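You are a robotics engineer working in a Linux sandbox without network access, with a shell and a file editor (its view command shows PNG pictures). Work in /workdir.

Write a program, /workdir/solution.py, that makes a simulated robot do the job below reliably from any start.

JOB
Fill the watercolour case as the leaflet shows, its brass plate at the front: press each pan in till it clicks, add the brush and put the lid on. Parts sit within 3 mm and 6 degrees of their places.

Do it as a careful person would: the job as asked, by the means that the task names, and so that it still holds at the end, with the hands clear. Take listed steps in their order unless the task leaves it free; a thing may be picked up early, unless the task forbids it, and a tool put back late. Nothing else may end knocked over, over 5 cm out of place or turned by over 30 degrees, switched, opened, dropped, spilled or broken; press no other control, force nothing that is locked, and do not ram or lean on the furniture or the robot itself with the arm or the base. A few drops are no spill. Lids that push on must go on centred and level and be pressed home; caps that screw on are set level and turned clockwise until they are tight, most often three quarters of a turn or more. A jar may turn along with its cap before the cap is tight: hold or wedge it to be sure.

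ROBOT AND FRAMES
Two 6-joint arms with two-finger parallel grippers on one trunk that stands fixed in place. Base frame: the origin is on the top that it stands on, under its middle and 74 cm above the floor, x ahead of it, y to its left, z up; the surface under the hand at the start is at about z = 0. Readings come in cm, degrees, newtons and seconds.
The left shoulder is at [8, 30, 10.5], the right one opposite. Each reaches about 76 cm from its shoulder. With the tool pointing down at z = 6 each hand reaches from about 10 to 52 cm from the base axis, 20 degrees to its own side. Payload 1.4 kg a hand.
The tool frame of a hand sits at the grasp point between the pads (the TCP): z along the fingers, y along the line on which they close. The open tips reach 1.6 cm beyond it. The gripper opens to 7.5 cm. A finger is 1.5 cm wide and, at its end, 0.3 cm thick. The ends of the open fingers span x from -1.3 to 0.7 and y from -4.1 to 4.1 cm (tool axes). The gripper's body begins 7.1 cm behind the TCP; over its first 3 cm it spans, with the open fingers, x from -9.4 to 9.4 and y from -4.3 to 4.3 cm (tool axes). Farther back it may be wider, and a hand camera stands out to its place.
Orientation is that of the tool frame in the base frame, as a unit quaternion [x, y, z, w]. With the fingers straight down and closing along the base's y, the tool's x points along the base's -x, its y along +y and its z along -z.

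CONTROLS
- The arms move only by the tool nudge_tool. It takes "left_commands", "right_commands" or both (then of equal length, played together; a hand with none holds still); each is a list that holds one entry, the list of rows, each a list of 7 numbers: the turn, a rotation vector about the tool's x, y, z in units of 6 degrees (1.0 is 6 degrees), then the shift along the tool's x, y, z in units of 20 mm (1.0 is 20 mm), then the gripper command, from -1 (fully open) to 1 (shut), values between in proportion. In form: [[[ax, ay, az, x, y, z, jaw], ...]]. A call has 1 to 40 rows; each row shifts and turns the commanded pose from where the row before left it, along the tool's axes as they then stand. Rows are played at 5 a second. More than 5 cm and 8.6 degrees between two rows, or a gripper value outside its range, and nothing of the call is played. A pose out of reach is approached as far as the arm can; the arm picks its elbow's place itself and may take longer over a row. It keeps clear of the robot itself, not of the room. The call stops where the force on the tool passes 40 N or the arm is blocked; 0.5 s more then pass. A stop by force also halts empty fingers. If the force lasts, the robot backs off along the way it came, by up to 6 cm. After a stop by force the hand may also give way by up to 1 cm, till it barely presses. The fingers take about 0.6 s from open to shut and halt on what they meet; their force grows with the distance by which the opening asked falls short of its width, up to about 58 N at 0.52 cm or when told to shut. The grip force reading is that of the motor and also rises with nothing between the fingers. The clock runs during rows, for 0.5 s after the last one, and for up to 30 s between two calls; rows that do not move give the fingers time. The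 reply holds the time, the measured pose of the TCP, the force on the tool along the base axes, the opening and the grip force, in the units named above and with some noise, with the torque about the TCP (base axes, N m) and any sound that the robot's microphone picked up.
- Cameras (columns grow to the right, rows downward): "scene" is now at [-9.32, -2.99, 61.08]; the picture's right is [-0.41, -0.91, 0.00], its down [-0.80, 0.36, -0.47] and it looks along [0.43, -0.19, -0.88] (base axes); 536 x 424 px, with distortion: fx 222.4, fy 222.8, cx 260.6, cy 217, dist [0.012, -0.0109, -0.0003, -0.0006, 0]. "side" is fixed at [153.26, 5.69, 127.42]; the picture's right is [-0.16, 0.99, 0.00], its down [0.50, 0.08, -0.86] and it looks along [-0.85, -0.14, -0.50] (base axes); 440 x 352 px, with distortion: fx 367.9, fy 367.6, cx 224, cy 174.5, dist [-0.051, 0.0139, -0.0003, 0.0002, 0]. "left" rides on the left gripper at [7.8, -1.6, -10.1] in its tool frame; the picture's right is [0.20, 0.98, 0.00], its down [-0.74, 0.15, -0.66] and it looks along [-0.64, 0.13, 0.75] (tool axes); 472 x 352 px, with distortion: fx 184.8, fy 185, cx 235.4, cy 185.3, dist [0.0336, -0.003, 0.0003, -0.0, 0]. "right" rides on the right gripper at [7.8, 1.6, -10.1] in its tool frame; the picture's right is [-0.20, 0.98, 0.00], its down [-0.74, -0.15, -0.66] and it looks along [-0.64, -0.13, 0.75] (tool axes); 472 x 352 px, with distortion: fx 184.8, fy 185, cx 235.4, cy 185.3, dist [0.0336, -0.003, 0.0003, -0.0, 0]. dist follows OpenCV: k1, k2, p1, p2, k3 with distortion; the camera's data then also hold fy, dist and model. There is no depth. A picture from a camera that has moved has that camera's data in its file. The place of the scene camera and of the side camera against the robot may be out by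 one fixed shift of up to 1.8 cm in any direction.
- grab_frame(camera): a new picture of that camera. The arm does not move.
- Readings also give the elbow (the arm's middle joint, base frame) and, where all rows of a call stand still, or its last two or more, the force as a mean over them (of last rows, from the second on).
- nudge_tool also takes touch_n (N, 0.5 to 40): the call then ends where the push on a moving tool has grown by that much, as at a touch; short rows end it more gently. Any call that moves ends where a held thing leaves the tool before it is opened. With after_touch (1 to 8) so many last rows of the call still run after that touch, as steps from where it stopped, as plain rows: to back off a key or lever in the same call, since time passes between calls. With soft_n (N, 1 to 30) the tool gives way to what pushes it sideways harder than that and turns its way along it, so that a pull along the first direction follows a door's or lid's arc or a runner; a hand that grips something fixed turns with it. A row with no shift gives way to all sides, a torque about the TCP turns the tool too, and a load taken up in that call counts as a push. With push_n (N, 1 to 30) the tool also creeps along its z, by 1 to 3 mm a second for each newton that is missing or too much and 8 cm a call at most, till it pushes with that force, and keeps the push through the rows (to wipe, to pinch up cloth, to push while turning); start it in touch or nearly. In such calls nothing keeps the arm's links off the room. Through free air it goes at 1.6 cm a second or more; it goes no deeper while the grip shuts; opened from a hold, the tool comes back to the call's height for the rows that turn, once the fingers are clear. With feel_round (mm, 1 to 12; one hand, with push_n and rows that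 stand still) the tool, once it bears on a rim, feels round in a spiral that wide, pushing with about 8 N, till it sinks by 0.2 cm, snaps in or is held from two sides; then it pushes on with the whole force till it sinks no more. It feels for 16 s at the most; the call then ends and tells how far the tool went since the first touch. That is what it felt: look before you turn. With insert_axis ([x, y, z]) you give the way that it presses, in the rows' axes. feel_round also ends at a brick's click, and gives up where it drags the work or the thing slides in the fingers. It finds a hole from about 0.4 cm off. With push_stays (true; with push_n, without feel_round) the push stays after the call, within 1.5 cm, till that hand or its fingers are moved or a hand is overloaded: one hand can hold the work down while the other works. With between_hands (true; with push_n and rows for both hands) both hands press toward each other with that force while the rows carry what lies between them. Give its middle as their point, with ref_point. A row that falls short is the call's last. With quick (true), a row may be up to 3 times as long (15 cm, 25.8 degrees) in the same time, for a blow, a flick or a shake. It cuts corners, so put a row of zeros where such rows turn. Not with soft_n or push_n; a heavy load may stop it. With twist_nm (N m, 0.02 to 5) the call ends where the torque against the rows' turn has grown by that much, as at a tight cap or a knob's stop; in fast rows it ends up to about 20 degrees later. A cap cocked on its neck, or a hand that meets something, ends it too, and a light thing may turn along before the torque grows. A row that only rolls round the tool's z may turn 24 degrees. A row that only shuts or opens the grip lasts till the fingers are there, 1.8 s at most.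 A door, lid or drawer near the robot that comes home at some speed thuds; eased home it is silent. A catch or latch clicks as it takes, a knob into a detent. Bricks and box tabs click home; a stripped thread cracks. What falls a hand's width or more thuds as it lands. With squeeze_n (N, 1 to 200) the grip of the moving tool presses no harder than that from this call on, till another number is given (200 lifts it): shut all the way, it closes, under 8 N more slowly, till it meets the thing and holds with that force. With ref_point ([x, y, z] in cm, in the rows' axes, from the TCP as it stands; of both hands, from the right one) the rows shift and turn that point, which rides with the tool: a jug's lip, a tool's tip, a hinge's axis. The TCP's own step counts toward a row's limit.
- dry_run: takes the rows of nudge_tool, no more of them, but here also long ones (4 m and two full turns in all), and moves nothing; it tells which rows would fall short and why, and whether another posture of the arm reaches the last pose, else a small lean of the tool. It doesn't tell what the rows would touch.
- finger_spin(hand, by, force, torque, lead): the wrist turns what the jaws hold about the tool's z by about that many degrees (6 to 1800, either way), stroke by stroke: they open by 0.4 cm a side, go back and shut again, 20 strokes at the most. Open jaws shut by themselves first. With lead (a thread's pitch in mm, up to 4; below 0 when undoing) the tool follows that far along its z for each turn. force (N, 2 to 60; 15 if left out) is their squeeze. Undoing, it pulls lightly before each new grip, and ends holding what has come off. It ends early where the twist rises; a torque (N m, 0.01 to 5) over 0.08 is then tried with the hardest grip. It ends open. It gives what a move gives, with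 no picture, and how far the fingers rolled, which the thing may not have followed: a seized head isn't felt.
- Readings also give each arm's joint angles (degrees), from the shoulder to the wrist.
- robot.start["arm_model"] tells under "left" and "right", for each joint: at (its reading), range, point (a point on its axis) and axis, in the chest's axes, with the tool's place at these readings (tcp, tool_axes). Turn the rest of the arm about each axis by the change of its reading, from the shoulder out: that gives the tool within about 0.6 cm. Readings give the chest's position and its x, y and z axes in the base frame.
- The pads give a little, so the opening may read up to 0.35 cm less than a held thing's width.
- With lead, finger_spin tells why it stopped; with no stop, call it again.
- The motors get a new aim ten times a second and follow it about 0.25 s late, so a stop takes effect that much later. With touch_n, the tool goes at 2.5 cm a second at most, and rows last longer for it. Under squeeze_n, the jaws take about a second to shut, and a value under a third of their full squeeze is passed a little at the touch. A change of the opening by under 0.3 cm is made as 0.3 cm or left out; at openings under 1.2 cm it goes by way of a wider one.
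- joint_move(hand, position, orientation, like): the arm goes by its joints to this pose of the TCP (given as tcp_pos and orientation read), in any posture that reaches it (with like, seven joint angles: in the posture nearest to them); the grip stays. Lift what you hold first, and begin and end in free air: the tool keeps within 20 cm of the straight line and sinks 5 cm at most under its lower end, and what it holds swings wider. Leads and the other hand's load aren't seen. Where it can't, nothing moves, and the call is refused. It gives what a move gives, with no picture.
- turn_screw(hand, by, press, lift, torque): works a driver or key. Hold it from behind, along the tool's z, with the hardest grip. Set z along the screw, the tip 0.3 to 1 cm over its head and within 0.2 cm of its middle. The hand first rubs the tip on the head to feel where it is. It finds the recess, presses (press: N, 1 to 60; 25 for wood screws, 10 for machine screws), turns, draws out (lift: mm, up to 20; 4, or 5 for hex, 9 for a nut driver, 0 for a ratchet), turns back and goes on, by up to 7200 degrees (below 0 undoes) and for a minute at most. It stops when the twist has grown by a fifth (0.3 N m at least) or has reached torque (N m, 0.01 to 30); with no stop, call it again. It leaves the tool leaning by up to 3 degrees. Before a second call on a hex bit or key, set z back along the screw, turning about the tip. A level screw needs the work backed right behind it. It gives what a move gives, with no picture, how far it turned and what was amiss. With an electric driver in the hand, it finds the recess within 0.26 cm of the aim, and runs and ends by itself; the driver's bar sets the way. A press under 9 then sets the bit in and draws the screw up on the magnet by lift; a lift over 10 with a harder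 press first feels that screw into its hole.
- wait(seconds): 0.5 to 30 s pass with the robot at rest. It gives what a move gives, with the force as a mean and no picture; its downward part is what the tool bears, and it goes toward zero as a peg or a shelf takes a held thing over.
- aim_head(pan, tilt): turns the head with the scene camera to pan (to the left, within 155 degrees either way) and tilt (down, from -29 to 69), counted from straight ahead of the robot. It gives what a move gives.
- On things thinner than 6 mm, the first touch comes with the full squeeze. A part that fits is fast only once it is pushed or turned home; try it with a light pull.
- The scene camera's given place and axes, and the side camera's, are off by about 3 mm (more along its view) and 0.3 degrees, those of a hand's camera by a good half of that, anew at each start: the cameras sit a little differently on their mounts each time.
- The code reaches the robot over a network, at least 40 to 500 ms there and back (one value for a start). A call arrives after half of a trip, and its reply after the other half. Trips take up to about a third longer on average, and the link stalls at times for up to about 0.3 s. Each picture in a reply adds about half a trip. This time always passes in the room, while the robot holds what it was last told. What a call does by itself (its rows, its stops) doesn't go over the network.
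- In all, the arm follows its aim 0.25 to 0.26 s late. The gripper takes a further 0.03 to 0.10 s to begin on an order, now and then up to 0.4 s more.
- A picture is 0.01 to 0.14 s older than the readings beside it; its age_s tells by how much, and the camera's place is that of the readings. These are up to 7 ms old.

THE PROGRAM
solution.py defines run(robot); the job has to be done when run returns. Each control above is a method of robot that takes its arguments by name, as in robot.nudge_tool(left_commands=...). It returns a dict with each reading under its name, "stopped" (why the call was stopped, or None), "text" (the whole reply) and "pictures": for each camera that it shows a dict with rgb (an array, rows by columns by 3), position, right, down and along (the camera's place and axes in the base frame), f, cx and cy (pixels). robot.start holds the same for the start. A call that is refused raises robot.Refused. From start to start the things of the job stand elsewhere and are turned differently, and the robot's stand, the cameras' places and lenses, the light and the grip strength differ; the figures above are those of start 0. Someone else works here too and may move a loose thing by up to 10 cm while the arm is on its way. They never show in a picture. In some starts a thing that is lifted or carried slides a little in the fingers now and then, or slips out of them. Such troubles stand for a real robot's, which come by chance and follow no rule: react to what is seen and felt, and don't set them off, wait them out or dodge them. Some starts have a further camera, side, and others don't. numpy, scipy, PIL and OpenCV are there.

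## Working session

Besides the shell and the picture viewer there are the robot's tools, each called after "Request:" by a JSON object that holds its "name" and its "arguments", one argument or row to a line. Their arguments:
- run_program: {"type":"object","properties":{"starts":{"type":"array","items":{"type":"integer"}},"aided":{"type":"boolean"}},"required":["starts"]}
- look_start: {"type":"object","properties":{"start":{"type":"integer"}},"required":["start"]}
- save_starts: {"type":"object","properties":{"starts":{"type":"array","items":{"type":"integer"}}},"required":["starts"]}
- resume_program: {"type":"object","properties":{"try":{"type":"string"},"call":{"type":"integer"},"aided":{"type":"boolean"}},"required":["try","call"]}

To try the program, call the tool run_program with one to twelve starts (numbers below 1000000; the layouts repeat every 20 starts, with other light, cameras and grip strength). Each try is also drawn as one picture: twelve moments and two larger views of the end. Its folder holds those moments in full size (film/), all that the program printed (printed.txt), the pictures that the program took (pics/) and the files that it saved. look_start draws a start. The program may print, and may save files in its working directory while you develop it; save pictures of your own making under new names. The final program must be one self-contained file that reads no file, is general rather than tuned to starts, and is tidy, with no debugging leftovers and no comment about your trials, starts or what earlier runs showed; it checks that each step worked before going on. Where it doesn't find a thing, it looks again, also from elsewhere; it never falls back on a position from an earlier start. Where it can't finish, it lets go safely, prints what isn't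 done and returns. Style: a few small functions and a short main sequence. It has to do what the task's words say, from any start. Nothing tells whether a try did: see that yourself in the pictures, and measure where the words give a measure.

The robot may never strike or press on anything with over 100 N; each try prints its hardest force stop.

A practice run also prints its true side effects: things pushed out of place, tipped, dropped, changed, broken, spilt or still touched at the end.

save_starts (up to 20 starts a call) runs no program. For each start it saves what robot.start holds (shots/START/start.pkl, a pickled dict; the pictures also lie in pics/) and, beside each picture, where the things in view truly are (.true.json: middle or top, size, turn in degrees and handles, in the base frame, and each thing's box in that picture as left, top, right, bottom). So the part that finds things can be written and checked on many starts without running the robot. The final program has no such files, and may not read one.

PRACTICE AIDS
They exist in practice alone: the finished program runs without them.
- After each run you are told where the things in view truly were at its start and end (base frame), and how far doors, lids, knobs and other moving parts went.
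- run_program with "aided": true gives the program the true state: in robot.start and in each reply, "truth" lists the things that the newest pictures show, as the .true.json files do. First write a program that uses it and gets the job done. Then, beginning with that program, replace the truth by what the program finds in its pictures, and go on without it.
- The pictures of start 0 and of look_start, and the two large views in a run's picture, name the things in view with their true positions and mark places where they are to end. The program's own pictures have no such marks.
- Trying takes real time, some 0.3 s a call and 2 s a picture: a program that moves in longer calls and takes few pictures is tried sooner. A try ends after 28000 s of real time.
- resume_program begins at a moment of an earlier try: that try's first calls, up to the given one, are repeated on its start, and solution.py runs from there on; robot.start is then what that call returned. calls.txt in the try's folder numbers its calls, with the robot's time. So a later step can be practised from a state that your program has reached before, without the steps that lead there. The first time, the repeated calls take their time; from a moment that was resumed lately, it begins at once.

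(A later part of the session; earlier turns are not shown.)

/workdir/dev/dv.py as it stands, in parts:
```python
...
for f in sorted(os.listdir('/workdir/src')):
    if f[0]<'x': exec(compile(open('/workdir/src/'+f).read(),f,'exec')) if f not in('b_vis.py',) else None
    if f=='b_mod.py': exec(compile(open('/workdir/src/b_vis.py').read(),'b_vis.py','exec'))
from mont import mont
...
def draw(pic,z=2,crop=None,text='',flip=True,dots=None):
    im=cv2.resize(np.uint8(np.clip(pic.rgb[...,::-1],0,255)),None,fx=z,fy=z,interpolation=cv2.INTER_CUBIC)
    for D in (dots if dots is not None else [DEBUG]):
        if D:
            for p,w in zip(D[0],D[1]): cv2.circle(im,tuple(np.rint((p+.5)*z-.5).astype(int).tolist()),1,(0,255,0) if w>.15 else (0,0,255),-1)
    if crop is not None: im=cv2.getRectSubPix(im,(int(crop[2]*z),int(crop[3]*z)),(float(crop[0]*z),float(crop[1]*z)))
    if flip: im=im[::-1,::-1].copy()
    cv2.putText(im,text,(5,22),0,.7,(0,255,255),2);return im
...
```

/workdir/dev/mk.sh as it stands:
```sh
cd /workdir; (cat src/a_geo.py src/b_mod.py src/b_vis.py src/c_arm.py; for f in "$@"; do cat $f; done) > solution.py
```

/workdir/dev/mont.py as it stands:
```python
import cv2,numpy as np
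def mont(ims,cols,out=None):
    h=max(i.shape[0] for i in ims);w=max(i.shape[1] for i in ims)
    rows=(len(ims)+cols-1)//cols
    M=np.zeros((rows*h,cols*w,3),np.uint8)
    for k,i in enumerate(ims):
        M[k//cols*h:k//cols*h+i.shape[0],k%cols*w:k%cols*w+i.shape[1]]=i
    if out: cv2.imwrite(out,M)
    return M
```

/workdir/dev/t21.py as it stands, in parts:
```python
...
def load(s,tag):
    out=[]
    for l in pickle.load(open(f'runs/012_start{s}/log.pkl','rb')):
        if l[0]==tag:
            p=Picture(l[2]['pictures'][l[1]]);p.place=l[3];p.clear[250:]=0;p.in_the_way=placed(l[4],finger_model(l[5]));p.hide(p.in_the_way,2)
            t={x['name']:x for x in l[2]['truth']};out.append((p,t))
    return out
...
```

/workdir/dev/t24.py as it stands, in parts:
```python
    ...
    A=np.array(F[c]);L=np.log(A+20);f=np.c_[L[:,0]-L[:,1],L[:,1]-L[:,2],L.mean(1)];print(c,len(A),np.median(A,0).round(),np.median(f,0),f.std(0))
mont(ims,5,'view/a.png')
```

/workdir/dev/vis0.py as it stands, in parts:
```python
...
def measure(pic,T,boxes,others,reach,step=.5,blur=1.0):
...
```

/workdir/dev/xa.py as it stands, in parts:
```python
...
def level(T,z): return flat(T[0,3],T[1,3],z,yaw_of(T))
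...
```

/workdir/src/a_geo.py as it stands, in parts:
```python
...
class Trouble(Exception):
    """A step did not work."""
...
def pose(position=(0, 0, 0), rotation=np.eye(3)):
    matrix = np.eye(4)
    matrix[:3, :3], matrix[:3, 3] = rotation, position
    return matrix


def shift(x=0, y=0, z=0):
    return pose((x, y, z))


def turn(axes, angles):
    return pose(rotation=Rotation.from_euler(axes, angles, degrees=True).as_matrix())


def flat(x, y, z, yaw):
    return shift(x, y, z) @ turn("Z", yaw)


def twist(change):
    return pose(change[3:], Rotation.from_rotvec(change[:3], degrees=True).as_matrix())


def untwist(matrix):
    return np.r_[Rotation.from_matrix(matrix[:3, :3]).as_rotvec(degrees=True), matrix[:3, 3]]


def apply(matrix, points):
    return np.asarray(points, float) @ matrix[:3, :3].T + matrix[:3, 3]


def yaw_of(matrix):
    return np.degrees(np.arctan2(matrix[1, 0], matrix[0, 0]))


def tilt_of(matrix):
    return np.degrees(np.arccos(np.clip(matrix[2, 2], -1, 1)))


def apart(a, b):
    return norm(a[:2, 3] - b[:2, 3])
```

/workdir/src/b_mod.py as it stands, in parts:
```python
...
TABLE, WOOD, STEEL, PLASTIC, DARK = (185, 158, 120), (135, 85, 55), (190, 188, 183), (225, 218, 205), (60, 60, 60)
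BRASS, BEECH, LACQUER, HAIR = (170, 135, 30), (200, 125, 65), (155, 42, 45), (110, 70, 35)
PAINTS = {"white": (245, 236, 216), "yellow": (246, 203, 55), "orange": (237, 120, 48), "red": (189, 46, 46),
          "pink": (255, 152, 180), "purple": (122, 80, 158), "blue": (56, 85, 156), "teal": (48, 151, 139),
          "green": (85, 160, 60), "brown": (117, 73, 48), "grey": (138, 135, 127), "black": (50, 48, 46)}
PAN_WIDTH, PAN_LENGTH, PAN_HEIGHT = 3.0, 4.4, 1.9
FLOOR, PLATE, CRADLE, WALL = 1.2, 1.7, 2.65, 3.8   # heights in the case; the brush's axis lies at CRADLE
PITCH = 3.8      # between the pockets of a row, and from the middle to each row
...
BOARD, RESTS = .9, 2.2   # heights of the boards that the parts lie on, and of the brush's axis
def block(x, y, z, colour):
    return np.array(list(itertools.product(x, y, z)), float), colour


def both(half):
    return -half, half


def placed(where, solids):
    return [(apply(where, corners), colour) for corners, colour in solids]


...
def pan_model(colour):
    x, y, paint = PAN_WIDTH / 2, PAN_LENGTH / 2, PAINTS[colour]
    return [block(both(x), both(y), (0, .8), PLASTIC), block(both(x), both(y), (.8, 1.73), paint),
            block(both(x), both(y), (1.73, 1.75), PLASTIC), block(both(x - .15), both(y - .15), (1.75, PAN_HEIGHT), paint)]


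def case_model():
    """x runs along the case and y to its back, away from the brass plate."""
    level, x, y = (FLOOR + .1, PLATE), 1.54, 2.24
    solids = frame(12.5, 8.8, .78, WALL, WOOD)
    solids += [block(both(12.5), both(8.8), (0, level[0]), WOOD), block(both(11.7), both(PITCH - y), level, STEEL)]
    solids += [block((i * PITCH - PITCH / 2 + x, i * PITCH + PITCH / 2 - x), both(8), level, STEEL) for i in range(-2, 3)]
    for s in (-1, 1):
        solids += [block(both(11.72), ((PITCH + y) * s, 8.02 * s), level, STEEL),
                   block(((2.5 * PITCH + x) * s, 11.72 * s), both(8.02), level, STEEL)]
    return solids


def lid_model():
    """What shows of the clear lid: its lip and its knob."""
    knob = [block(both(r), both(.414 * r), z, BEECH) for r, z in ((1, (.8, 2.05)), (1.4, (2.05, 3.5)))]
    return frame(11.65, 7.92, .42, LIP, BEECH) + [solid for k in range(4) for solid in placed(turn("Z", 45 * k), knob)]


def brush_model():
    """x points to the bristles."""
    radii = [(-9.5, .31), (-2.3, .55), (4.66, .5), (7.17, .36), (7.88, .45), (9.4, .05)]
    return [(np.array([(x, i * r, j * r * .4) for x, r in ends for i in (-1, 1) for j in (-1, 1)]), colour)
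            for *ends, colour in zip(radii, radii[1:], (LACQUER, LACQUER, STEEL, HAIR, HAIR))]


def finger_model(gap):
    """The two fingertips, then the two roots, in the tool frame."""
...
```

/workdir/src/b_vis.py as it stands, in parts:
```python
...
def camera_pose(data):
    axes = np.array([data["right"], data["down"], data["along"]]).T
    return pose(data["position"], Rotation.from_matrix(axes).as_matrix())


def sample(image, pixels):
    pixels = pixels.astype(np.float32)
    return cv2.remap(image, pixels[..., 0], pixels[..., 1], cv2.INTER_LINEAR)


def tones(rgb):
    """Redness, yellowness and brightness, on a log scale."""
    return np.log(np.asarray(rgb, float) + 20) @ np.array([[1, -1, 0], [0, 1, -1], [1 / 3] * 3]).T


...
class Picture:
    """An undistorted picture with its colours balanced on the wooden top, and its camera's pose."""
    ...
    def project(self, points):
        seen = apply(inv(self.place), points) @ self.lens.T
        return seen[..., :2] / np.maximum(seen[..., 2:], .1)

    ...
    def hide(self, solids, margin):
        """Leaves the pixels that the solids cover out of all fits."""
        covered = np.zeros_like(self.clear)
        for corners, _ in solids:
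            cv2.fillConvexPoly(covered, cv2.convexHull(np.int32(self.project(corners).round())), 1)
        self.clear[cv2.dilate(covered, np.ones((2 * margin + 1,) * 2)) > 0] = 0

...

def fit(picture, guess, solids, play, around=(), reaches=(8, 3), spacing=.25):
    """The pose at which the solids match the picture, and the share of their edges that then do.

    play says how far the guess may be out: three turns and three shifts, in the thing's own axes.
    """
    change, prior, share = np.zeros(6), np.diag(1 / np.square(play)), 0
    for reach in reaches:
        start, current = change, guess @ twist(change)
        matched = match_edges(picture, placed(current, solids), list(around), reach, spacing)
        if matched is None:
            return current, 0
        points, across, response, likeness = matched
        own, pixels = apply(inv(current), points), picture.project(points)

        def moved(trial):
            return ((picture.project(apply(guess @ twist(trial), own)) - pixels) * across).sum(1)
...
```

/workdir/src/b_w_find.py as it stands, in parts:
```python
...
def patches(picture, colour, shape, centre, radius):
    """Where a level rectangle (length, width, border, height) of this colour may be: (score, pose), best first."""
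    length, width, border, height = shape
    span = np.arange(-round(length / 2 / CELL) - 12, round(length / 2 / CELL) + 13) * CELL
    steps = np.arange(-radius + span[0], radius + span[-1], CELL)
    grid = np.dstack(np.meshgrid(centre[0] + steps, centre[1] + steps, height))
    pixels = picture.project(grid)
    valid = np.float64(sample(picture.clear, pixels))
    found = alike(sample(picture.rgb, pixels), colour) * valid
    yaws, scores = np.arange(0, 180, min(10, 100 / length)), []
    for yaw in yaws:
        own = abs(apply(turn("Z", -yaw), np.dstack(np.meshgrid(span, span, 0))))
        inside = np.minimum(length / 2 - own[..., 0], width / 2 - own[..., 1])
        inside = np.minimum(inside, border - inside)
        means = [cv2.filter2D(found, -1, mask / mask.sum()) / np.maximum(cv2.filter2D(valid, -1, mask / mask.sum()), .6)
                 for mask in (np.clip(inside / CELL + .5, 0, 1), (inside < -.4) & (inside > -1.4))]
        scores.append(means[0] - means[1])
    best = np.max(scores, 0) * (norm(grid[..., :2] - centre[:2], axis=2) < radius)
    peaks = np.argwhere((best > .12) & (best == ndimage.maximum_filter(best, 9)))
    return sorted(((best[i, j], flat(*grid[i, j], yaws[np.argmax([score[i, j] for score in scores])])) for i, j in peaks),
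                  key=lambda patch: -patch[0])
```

```bash
cd /workdir; python3 - <<'E'
s=open('src/b_vis.py').read()
old=s[s.index('def fit(picture'):]
new='''def fit(picture, guess, solids, play, off=.6, around=()):
    """The pose at which the solids match the picture, and the share of their edges that then do.

    play says how far the guess may be out: three turns and three shifts, in the thing's own axes.
    The edges are sought up to off cm from where the guess puts them.
    """
    scale = picture.lens[0, 0] / norm(guess[:3, 3] - picture.place[:3, 3])
    spacing = np.clip(np.ptp(np.vstack([corners for corners, _ in solids])) / 8, 1.6, 3) / scale
    change, prior, share = np.zeros(6), np.diag(1 / np.square(play)), 0
    for reach in (int(np.clip(off * scale, 5, 20)), 4, 3):
'''+old[old.index('        start, current = change'):]
s=s.replace(old,new)
open('src/b_vis.py','w').write(s)

s=open('src/b_mod.py').read()
s=s.replace('''def case_model():
    """x runs along the case and y to its back, away from the brass plate."""
''','''def pocket(colour):
    """Where the leaflet puts a pan. The case's x runs along it and its y to the back, away from the brass plate."""
    row, column = divmod(list(PAINTS).index(colour), 6)
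    return shift((column - 2.5) * PITCH, PITCH * (1 - 2 * row), FLOOR)


def case_model(seated=()):
''').replace('''both(8.02), level, STEEL)]
    return solids
''','''both(8.02), level, STEEL)]
    return solids + [solid for colour in seated for solid in placed(pocket(colour), pan_model(colour)[1:])]
''')
open('src/b_mod.py','w').write(s)

s=open('src/a_geo.py').read()
s=s.replace('''def apart(a, b):''','''def level(matrix):
    return flat(*matrix[:3, 3], yaw_of(matrix))


def wrap(angle):
    return (angle + 180) % 360 - 180


def apart(a, b):''')
open('src/a_geo.py','w').write(s)

s=open('src/b_w_find.py').read()
s+='''def best_fit(picture, guesses, solids, play, off, least):
    where, share = max((fit(picture, guess, solids, play, off) for guess in guesses), key=lambda f: f[1], default=(None, 0))
    return where if share > least else None


def brass_first(picture, case):
    """The case's pose, turned round if the yellower of its two long walls is at the back."""
    strip = np.dstack(np.meshgrid(np.linspace(-2, 2, 9), [-8.3, -8.6], WALL))
    turned = [case, case @ turn("Z", 180)]
    pixels = [picture.project(apply(where, strip)) for where in turned]
    front, back = (np.median(tones(sample(picture.rgb, p)) @ [-1, 1, 0] * sample(picture.clear, p)) for p in pixels)
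    return turned[int(back > front)] if max(front, back) > .1 else None


def find_case(picture, near, radius, seated):
    solids, play = case_model(seated), (2, 2, 4, 2, 2, 1)
    guesses = [where @ shift(z=-3) for _, where in patches(picture, WOOD, (25.4, 18, 1.4, 3), near, radius)[:3]]
    case = best_fit(picture, guesses, solids, play, 2, .25)
    case = None if case is None else brass_first(picture, case)
    return None if case is None else best_fit(picture, [case], solids, play, .6, .5)


def find_lid(picture, near, radius):
    guesses = [where @ flat(0, 0, -3.2, yaw) for height in (BOARD, WALL)
               for _, where in patches(picture, BEECH, (2.8, 2.8, 9, height + 3.2), near, radius)[:2] for yaw in range(0, 180, 12)]
    lid = best_fit(picture, guesses, lid_model(), (2, 2, 6, 1, 1, 1), 1.5, .25)
    return None if lid is None else best_fit(picture, [lid], lid_model(), (2, 2, 2, 1, 1, 1), .6, .45)


def find_brush(picture, near, radius):
    guesses = [where @ turn("Z", yaw) @ shift(2.4) for _, where in patches(picture, LACQUER, (14, 1, 9, RESTS), near, radius)[:3]
               for yaw in (0, 180)]
    return best_fit(picture, guesses, brush_model(), (.1, 2, 4, 1.5, 1, .6), 1.5, .45)


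def find_pan(picture, near, radius, colour):
    """From afar by its colour alone; from close by, its edges have to fit too."""
    found = patches(picture, PAINTS[colour], (4.1, 2.7, 9, BOARD + PAN_HEIGHT), near, radius)
    guesses = [where @ flat(0, 0, -PAN_HEIGHT, 90) for _, where in found[:4]]
    if picture.place[2, 3] > 40:
        return guesses[0] if found and found[0][0] > .2 else None
    return best_fit(picture, guesses, pan_model(colour), (4, 4, 6, 1, 1, .8), 1, .4)


'''
open('src/b_w_find.py','w').write(s)
E
cat > src/c_arm.py <<'E'
# ---------------------------------------------------------------- the arms

UPPER_ARM, FOREARM, WRIST, TOOL = 26.4, (-6.0, 24.5), 7.4, (4.4, 0, 16.63)
LOWEST = np.array([-140, -60, 25, -80, -80, -115])
HIGHEST = np.array([140, 110, 165, 84, 80, 115])
FRICTION = np.array([.2, .52, .52, .4, .3, .36])   # by how much each joint trails its command
TIP = 1.6          # the fingertips lie this far beyond the TCP
FULL_GAP = 7.5
CARRY = 8.2        # at this height of the TCP, a held thing clears everything


def grip(x=0, y=0, z=0, yaw=0, lean=0):
    """The tool's pose with its fingertips at this point. At yaw 0 the camera is toward -x; a negative lean lowers it."""
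    return flat(x, y, z, yaw) @ turn("Y", 180 + lean) @ shift(z=-TIP)


class Arm:
    """One arm. Poses given to it are true ones: it allows for the offsets of its joints."""

    def __init__(self, robot, hand):
        self.robot, self.hand, self.reply = robot, hand, robot.start
        self.base = np.array([6.0, 30.0 if hand == "left" else -30.0, 10.5])
        self.offsets, self.sag = np.zeros(6), np.zeros(6)
        self.aim = self.home = self.reading()
        self.gap, self.clicked = FULL_GAP, False
        self.held = None   # the pose of what it holds, in the tool frame
        self.mount = inv(self.reading()) @ camera_pose(robot.start["pictures"][hand])
        slopes = self.slopes(lambda tool: tool[:3, 3])
        self.doubt = inv(np.eye(6) / 2 ** 2 + slopes.T @ slopes / .4 ** 2)

    def links(self, q):
        """The frames of the upper arm, the forearm and the tool."""
        upper = pose(self.base) @ turn("Z", q[0]) @ shift(2) @ turn("Y", q[1])
        fore = upper @ shift(z=UPPER_ARM) @ turn("Y", q[2])
        wrist = fore @ shift(FOREARM[0], 0, FOREARM[1]) @ turn("Y", q[3]) @ shift(z=WRIST)
        return upper, fore, wrist @ turn("XZ", q[4:]) @ pose(TOOL)

    def forward(self, q):
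        return self.links(q)[2]

    def polar(self, tool):
        """Bearing, radius and height of the wrist, then the tool's pitch, swing and roll."""
        x, y, z = apply(tool, -np.array(TOOL)) - self.base
        bearing = np.degrees(np.arctan2(y, x))
        pitch, swing, roll = Rotation.from_matrix((turn("Z", -bearing) @ tool)[:3, :3]).as_euler("YXZ", degrees=True)
        return np.array([bearing, np.hypot(x, y), z, pitch % 360, swing, roll])

    def from_polar(self, p):
        return pose(self.base) @ turn("Z", p[0]) @ shift(p[1], 0, p[2]) @ turn("YXZ", p[3:]) @ pose(TOOL)

    def joints(self, tool):
        bearing, r, z, pitch, swing, roll = self.polar(tool)
        r, z = r - 2 - WRIST * np.sin(np.radians(pitch)), z - WRIST * np.cos(np.radians(pitch))
        a, b = UPPER_ARM, np.hypot(*FOREARM)
        bend = np.arccos(np.clip((r * r + z * z - a * a - b * b) / (2 * a * b), -1, 1))
        shoulder = np.degrees(np.arctan2(r, z) - np.arctan2(b * np.sin(bend), a + b * np.cos(bend)))
        elbow = np.degrees(bend - np.arctan2(*FOREARM))
        return np.array([bearing, shoulder, elbow, pitch - shoulder - elbow, swing, roll])

    def reaches(self, tool, margin=0):
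        """Whether the joints allow this pose, with fingers and camera clear of the arm's own base."""
        q, foot = self.joints(tool) - self.offsets, pose(self.base)
        return (np.all((LOWEST + 2 * margin < q) & (q < HIGHEST - 2 * margin))
                and apart(tool, foot) > 14.5 + margin and apart(tool @ self.mount, foot) > 10 + margin)

    def eased(self, tool):
        """The pose, leant outward or drawn outward as little as brings it within reach."""
        outward = flat(*tool[:3, 3], self.polar(tool)[0])
        near = apart(tool, pose(self.base)) < 25
        for amount in range(0, 45, 2):
            eased = outward @ (shift(amount / 4) if near else turn("Y", -amount)) @ inv(outward) @ tool
            if self.reaches(eased):
                return eased
        raise Trouble(f"the {self.hand} arm does not reach")

    def reading(self):
        return pose(self.reply[self.hand + "_tcp_pos"],
                    Rotation.from_quat(self.reply[self.hand + "_orientation"]).as_matrix())

    def tool(self):
        return self.forward(self.joints(self.reading()) + self.offsets)

    def width(self):
        return self.reply[self.hand + "_finger_gap"]

    def solids(self):
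        upper, fore, tool = self.links(self.joints(self.reading()))
        return (placed(upper, [block(both(5), both(5), (-5, 31), DARK)]) + placed(fore, [block((-10, 4), both(5), (-4, 32), DARK)])
                + placed(tool, [block(both(9.4), both(5), (-24, -7), DARK), block((-4, 2), both(5.5), (-7, 2), DARK)])
                + placed(pose(self.base), [block(both(5), both(11), (-11, -9), DARK), block(both(5), both(5), (-9, 0), DARK)]))

    def play(self, aims, **options):
        """Sends the commanded pose through the given ones, a row each."""
        rows = []
        for aim in aims:
            change = untwist(inv(self.aim) @ aim)
            parts = 1 + int(max(norm(change[:3]) / 8.5, norm(change[3:]) / 4.9))
            rows += [[*(change / parts / [6, 6, 6, 2, 2, 2]).tolist(), 1 - 2 * self.gap / FULL_GAP]] * parts
            self.aim = self.aim @ np.linalg.matrix_power(twist(change / parts), parts)
        for first in range(0, len(rows), 40):
            self.reply = self.robot.nudge_tool(**{self.hand + "_commands": [rows[first:first + 40]]}, **options)
            self.clicked |= "heard: snap" in self.reply["text"]
            if self.reply["stopped"] or "out of reach" in self.reply["text"]:
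                self.aim = self.reading()
                raise Trouble(self.reply["stopped"] or f"the {self.hand} arm fell short")

    def path(self, start, end, step):
        """Poses from start to end that swing round the arm's base."""
        a, b = self.polar(start), self.polar(end)

        def between(t):
            tool = self.from_polar(a + (b - a) * t)
            return shift(z=start[2, 3] + (end[2, 3] - start[2, 3]) * t - tool[2, 3]) @ tool

        parts = np.array([untwist(inv(between(t)) @ between(t + 1 / 8)) for t in np.arange(8) / 8])
        count = int(np.ceil(8 * max(norm(parts[:, :3], axis=1).max() / 7, norm(parts[:, 3:], axis=1).max() / step, .1)))
        return [between(t) for t in np.linspace(0, 1, count + 1)[1:]]

    def move(self, *targets, step=1.5, free=True, **options):
        """Goes through the targets, leading each joint by what friction and weight hold it back."""
        poses = [self.reading() if free else self.forward(self.joints(self.aim) - self.sag)]
        for target in targets:
            poses += self.path(poses[-1], self.forward(self.joints(target) - self.offsets), step)
        start = q = self.joints(poses[0] if free else self.reading())
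        lead, aims = np.clip(self.joints(self.aim) - q - self.sag, -FRICTION, FRICTION), []
        for goal in map(self.joints, poses[1:]):
            moving = abs(goal - q) > .05
            lead, q = np.where(moving, np.sign(goal - q) * FRICTION, lead), np.where(moving, goal, q)
            aims.append(self.forward(q + lead + self.sag))
        self.play(aims, **options)
        if free:
            q = self.joints(self.reading())
            lag = self.joints(self.aim) - q
            self.sag = np.where(abs(q - start) > .12, lag - lead, np.clip(self.sag, lag - FRICTION, lag + FRICTION))

    def settle(self, target, tolerance=.12):
        """Goes to the target and takes out what the soft joints leave over."""
        for _ in range(4):
            self.move(target, step=1)
            miss = untwist(inv(self.tool()) @ target)
            if norm(miss[3:]) < tolerance and norm(miss[:3]) < 10 * tolerance:
                break

    def raised(self, tool):
        return self.eased(shift(z=max(CARRY - tool[2, 3], 0)) @ tool)

    def travel(self, target):
        """Goes up, across and down to the target."""
        now = self.tool()
        if now[2, 3] < CARRY - 1:
            self.move(self.eased(shift(z=min(2, CARRY - 1 - now[2, 3])) @ now), self.raised(now))
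        self.move(self.raised(target), self.eased(target), step=3.5)

    def rest(self):
        if apart(self.tool(), self.home) > 3:
            self.travel(self.home)

    def set_gap(self, gap, **options):
        self.gap = gap
        self.play([self.aim], **options)

    def release(self, gap):
        self.held = None
        self.set_gap(gap)

    def slopes(self, measure):
        """How a measure of the tool's pose changes with each joint."""
        q = self.joints(self.reading()) + self.offsets
        return np.stack([measure(self.forward(q + step)) - measure(self.forward(q - step)) for step in np.eye(6) / 2], 1)

    def learn(self, seen, height, spread):
        """Adjusts the offsets so that a thing seen at this pose stands level at its height; gives its pose anew."""
        relative = inv(self.tool()) @ seen

        def miss(tool):
            thing = tool @ relative
            return np.r_[np.degrees(thing[:2, 2]), thing[2, 3] - height]

        slopes = self.slopes(miss)
        self.doubt += np.eye(6) * .1 ** 2
        gain = self.doubt @ slopes.T @ inv(slopes @ self.doubt @ slopes.T + np.diag(np.square(spread)))
        self.offsets = self.offsets - gain @ miss(self.tool())
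        self.doubt -= gain @ slopes @ self.doubt
        return self.tool() @ relative

    def calibrate(self, data):
        """Finds where the camera truly sits, from the fingertips in its picture."""
        picture, fingers = Picture(data), finger_model(self.width())
        picture.place = self.mount
        picture.clear[205:] = 0
        where, share = fit(picture, np.eye(4), fingers[:2], (.1, .1, .1, .25, .25, .25), around=fingers[2:])
        if share > .6:
            self.mount = inv(where) @ self.mount

    def look(self):
        picture = Picture(self.robot.grab_frame(camera=self.hand)["pictures"][self.hand])
        picture.place = self.tool() @ self.mount
        picture.clear[250:] = 0
        picture.in_the_way = placed(self.tool(), finger_model(self.width()))
        picture.hide(picture.in_the_way, 2)
        return picture


E
cat > dev/t27.py <<'E'
from dv import *
for s in (4,5,14):
    L=pickle.load(open(f'runs/012_start{s}/log.pkl','rb'));p=Picture(L[0][2]['pictures']['scene']);T={x['name']:x for x in L[0][2]['truth']}
    for n,f,near,r,a in(('watercolour case',find_case,(28,-18),22,([],)),('clear case lid',find_lid,(28,-45),22,()),('round watercolour brush',find_brush,(28,-55),22,())):
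        t0=time.time();P=f(p,np.array(near),r,*a);print(s,n,T[n]['centre'],T[n]['yaw'],None if P is None else (P[:3,3],round(yaw_of(P),1),round(tilt_of(P),1)),round(time.time()-t0,1))
    if s==14: break
    for l in L[1:]:
        p=Picture(l[2]['pictures'][l[1]]);p.place=l[3];p.clear[250:]=0;p.in_the_way=placed(l[4],finger_model(l[5]));p.hide(p.in_the_way,2)
        n,f,a={'cal':('watercolour case',find_case,([],)),'cradle':('watercolour case',find_case,([],)),'lid':('clear case lid',find_lid,()),'brush':('round watercolour brush',find_brush,())}[l[0]]
        t0=time.time();P=f(p,np.array(T[n]['centre'][:2])+[1,1],6,*a);print('  ',l[0],None if P is None else (P[:3,3],round(yaw_of(P)),round(tilt_of(P),1)),round(time.time()-t0,1))
E
sed -i "s/^for f in sorted.*/for f in sorted(os.listdir('\/workdir\/src')):/; s/ if f not in('b_vis.py',) else None//; /if f=='b_mod.py'/d" dev/dv.py; head -4 dev/dv.py; python3 dev/t27.py | sed 's/np.float64//g;s/array//'
```

```text
import sys,pickle,json,time,os
for f in sorted(os.listdir('/workdir/src')):
    if f[0]<'x': exec(compile(open('/workdir/src/'+f).read(),f,'exec'))
from mont import mont
4 watercolour case [28.8, -16.5, 1.9] -87.0 (([ 28.13, -15.6 ,  -0.04]), (-87.1), (0.1)) 0.6
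4 clear case lid [32.1, -44.6, 2.7] 3.0 (([ 31.27, -43.64,   1.12]), (-177.0), (0.2)) 0.6
4 round watercolour brush [32.8, -57.2, 2.2] -87.0 None 0.2
   cal (([ 28.21, -16.64,  -0.15]), -90, (3.0)) 0.5
   cal (([ 28.85, -17.04,   0.02]), -89, (0.3)) 0.5
   cradle (([ 29.17, -17.14,  -0.04]), -89, (0.0)) 0.5
   cradle None 0.5
   cradle None 0.5
   lid (([ 32.13, -44.6 ,   1.11]), 1, (0.9)) 1.0
   lid (([ 32.26, -44.66,   1.12]), -179, (0.8)) 1.1
   lid (([ 32.25, -44.75,   1.05]), -179, (0.8)) 1.1
   lid (([ 32.49, -44.67,   1.05]), -180, (1.0)) 1.1
   lid (([ 32.46, -44.7 ,   0.82]), -179, (0.8)) 0.6
   lid (([ 32.77, -44.85,   0.99]), -179, (1.2)) 1.4
   lid (([ 32.15, -44.37,   1.31]), -179, (1.2)) 1.0
   brush (([ 28.27, -57.21,   2.58]), 179, (0.6)) 0.1
   brush (([ 32.2 , -57.23,   2.11]), 1, (0.7)) 0.1
   brush (([ 33.12, -56.95,   2.65]), 1, (0.3)) 0.1
   brush (([ 33.22, -57.34,   2.53]), 1, (1.2)) 0.1
   brush (([ 33.14, -56.77,   2.93]), 1, (0.7)) 0.1
   brush (([ 33.32, -57.5 ,   2.34]), 1, (0.7)) 0.1
5 watercolour case [29.6, -19.4, 1.9] 169.0 (([ 29.62, -18.12,   0.34]), (169.2), (1.2)) 0.6
5 clear case lid [29.2, -48.9, 2.7] -5.0 (([ 29.02, -47.71,   1.61]), (174.7), (0.1)) 0.6
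5 round watercolour brush [28.1, -61.5, 2.2] -95.0 None 0.2
   cal (([ 29.2 , -19.27,   0.05]), 169, (2.8)) 0.5
   cal (([ 29.7 , -19.68,   0.11]), 170, (0.3)) 0.5
   cradle (([ 29.8 , -19.54,  -0.01]), 170, (0.3)) 0.6
   cradle None 0.6
   cradle (([ 29.96, -19.66,  -0.11]), 170, (0.3)) 0.6
   cradle None 0.5
   lid (([ 29.46, -49.02,   1.34]), 175, (1.3)) 1.0
   lid (([ 29.48, -49.08,   1.32]), 175, (1.3)) 1.2
   lid (([ 29.67, -49.02,   1.26]), 176, (1.3)) 1.1
   lid (([ 29.57, -48.91,   1.25]), 175, (1.4)) 1.1
   lid (([ 29.6 , -49.08,   1.02]), 175, (1.7)) 1.2
   lid (([ 29.69, -49.04,   1.18]), 175, (1.4)) 1.3
   lid (([ 29.5 , -48.89,   1.43]), 176, (1.3)) 1.0
   brush (([ 27.38, -61.53,   2.26]), -4, (0.4)) 0.1
   brush (([ 27.31, -61.57,   2.4 ]), -4, (1.0)) 0.1
   brush (([ 28.74, -61.61,   2.68]), -4, (1.0)) 0.1
   brush (([ 28.39, -61.53,   3.01]), -4, (0.1)) 0.1
   brush (([ 28.34, -60.8 ,   3.36]), -4, (0.4)) 0.1
   brush (([ 28.39, -61.45,   2.83]), -4, (0.5)) 0.1
14 watercolour case [25.7, -26.0, 1.9] -96.0 (([ 26.22, -27.65,   0.8 ]), (-96.2), (0.7)) 0.5
14 clear case lid [20.2, -51.3, 2.7] -4.0 (([ 20.35, -52.94,   1.93]), (175.4), (0.5)) 1.1
14 round watercolour brush [19.3, -64.0, 2.2] -94.0 None 0.2
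```

```bash
cd /workdir; cat > dev/t28.py <<'E'
from dv import *
ims=[]
for s in (4,5,14):
    L=pickle.load(open(f'runs/012_start{s}/log.pkl','rb'));p=Picture(L[0][2]['pictures']['scene'])
    c=patches(p,LACQUER,(14,1,9,RESTS),np.array((28,-55)),22);print([(round(a,2),b[:2,3],yaw_of(b)) for a,b in c[:3]])
    for a,w in c[:1]:
        for y in(0,180): print(fit(p,w@turn('Z',y)@shift(2.4),brush_model(),(.1,2,4,1.5,1,.6),1.5)[1])
    ims.append(draw(p,1.5,(330,210,400,400),flip=False))
mont(ims,3,'view/a.png')
E
python3 dev/t28.py | sed 's/np.float64//g;s/array//g'
```

```text
[]
[]
[]
```

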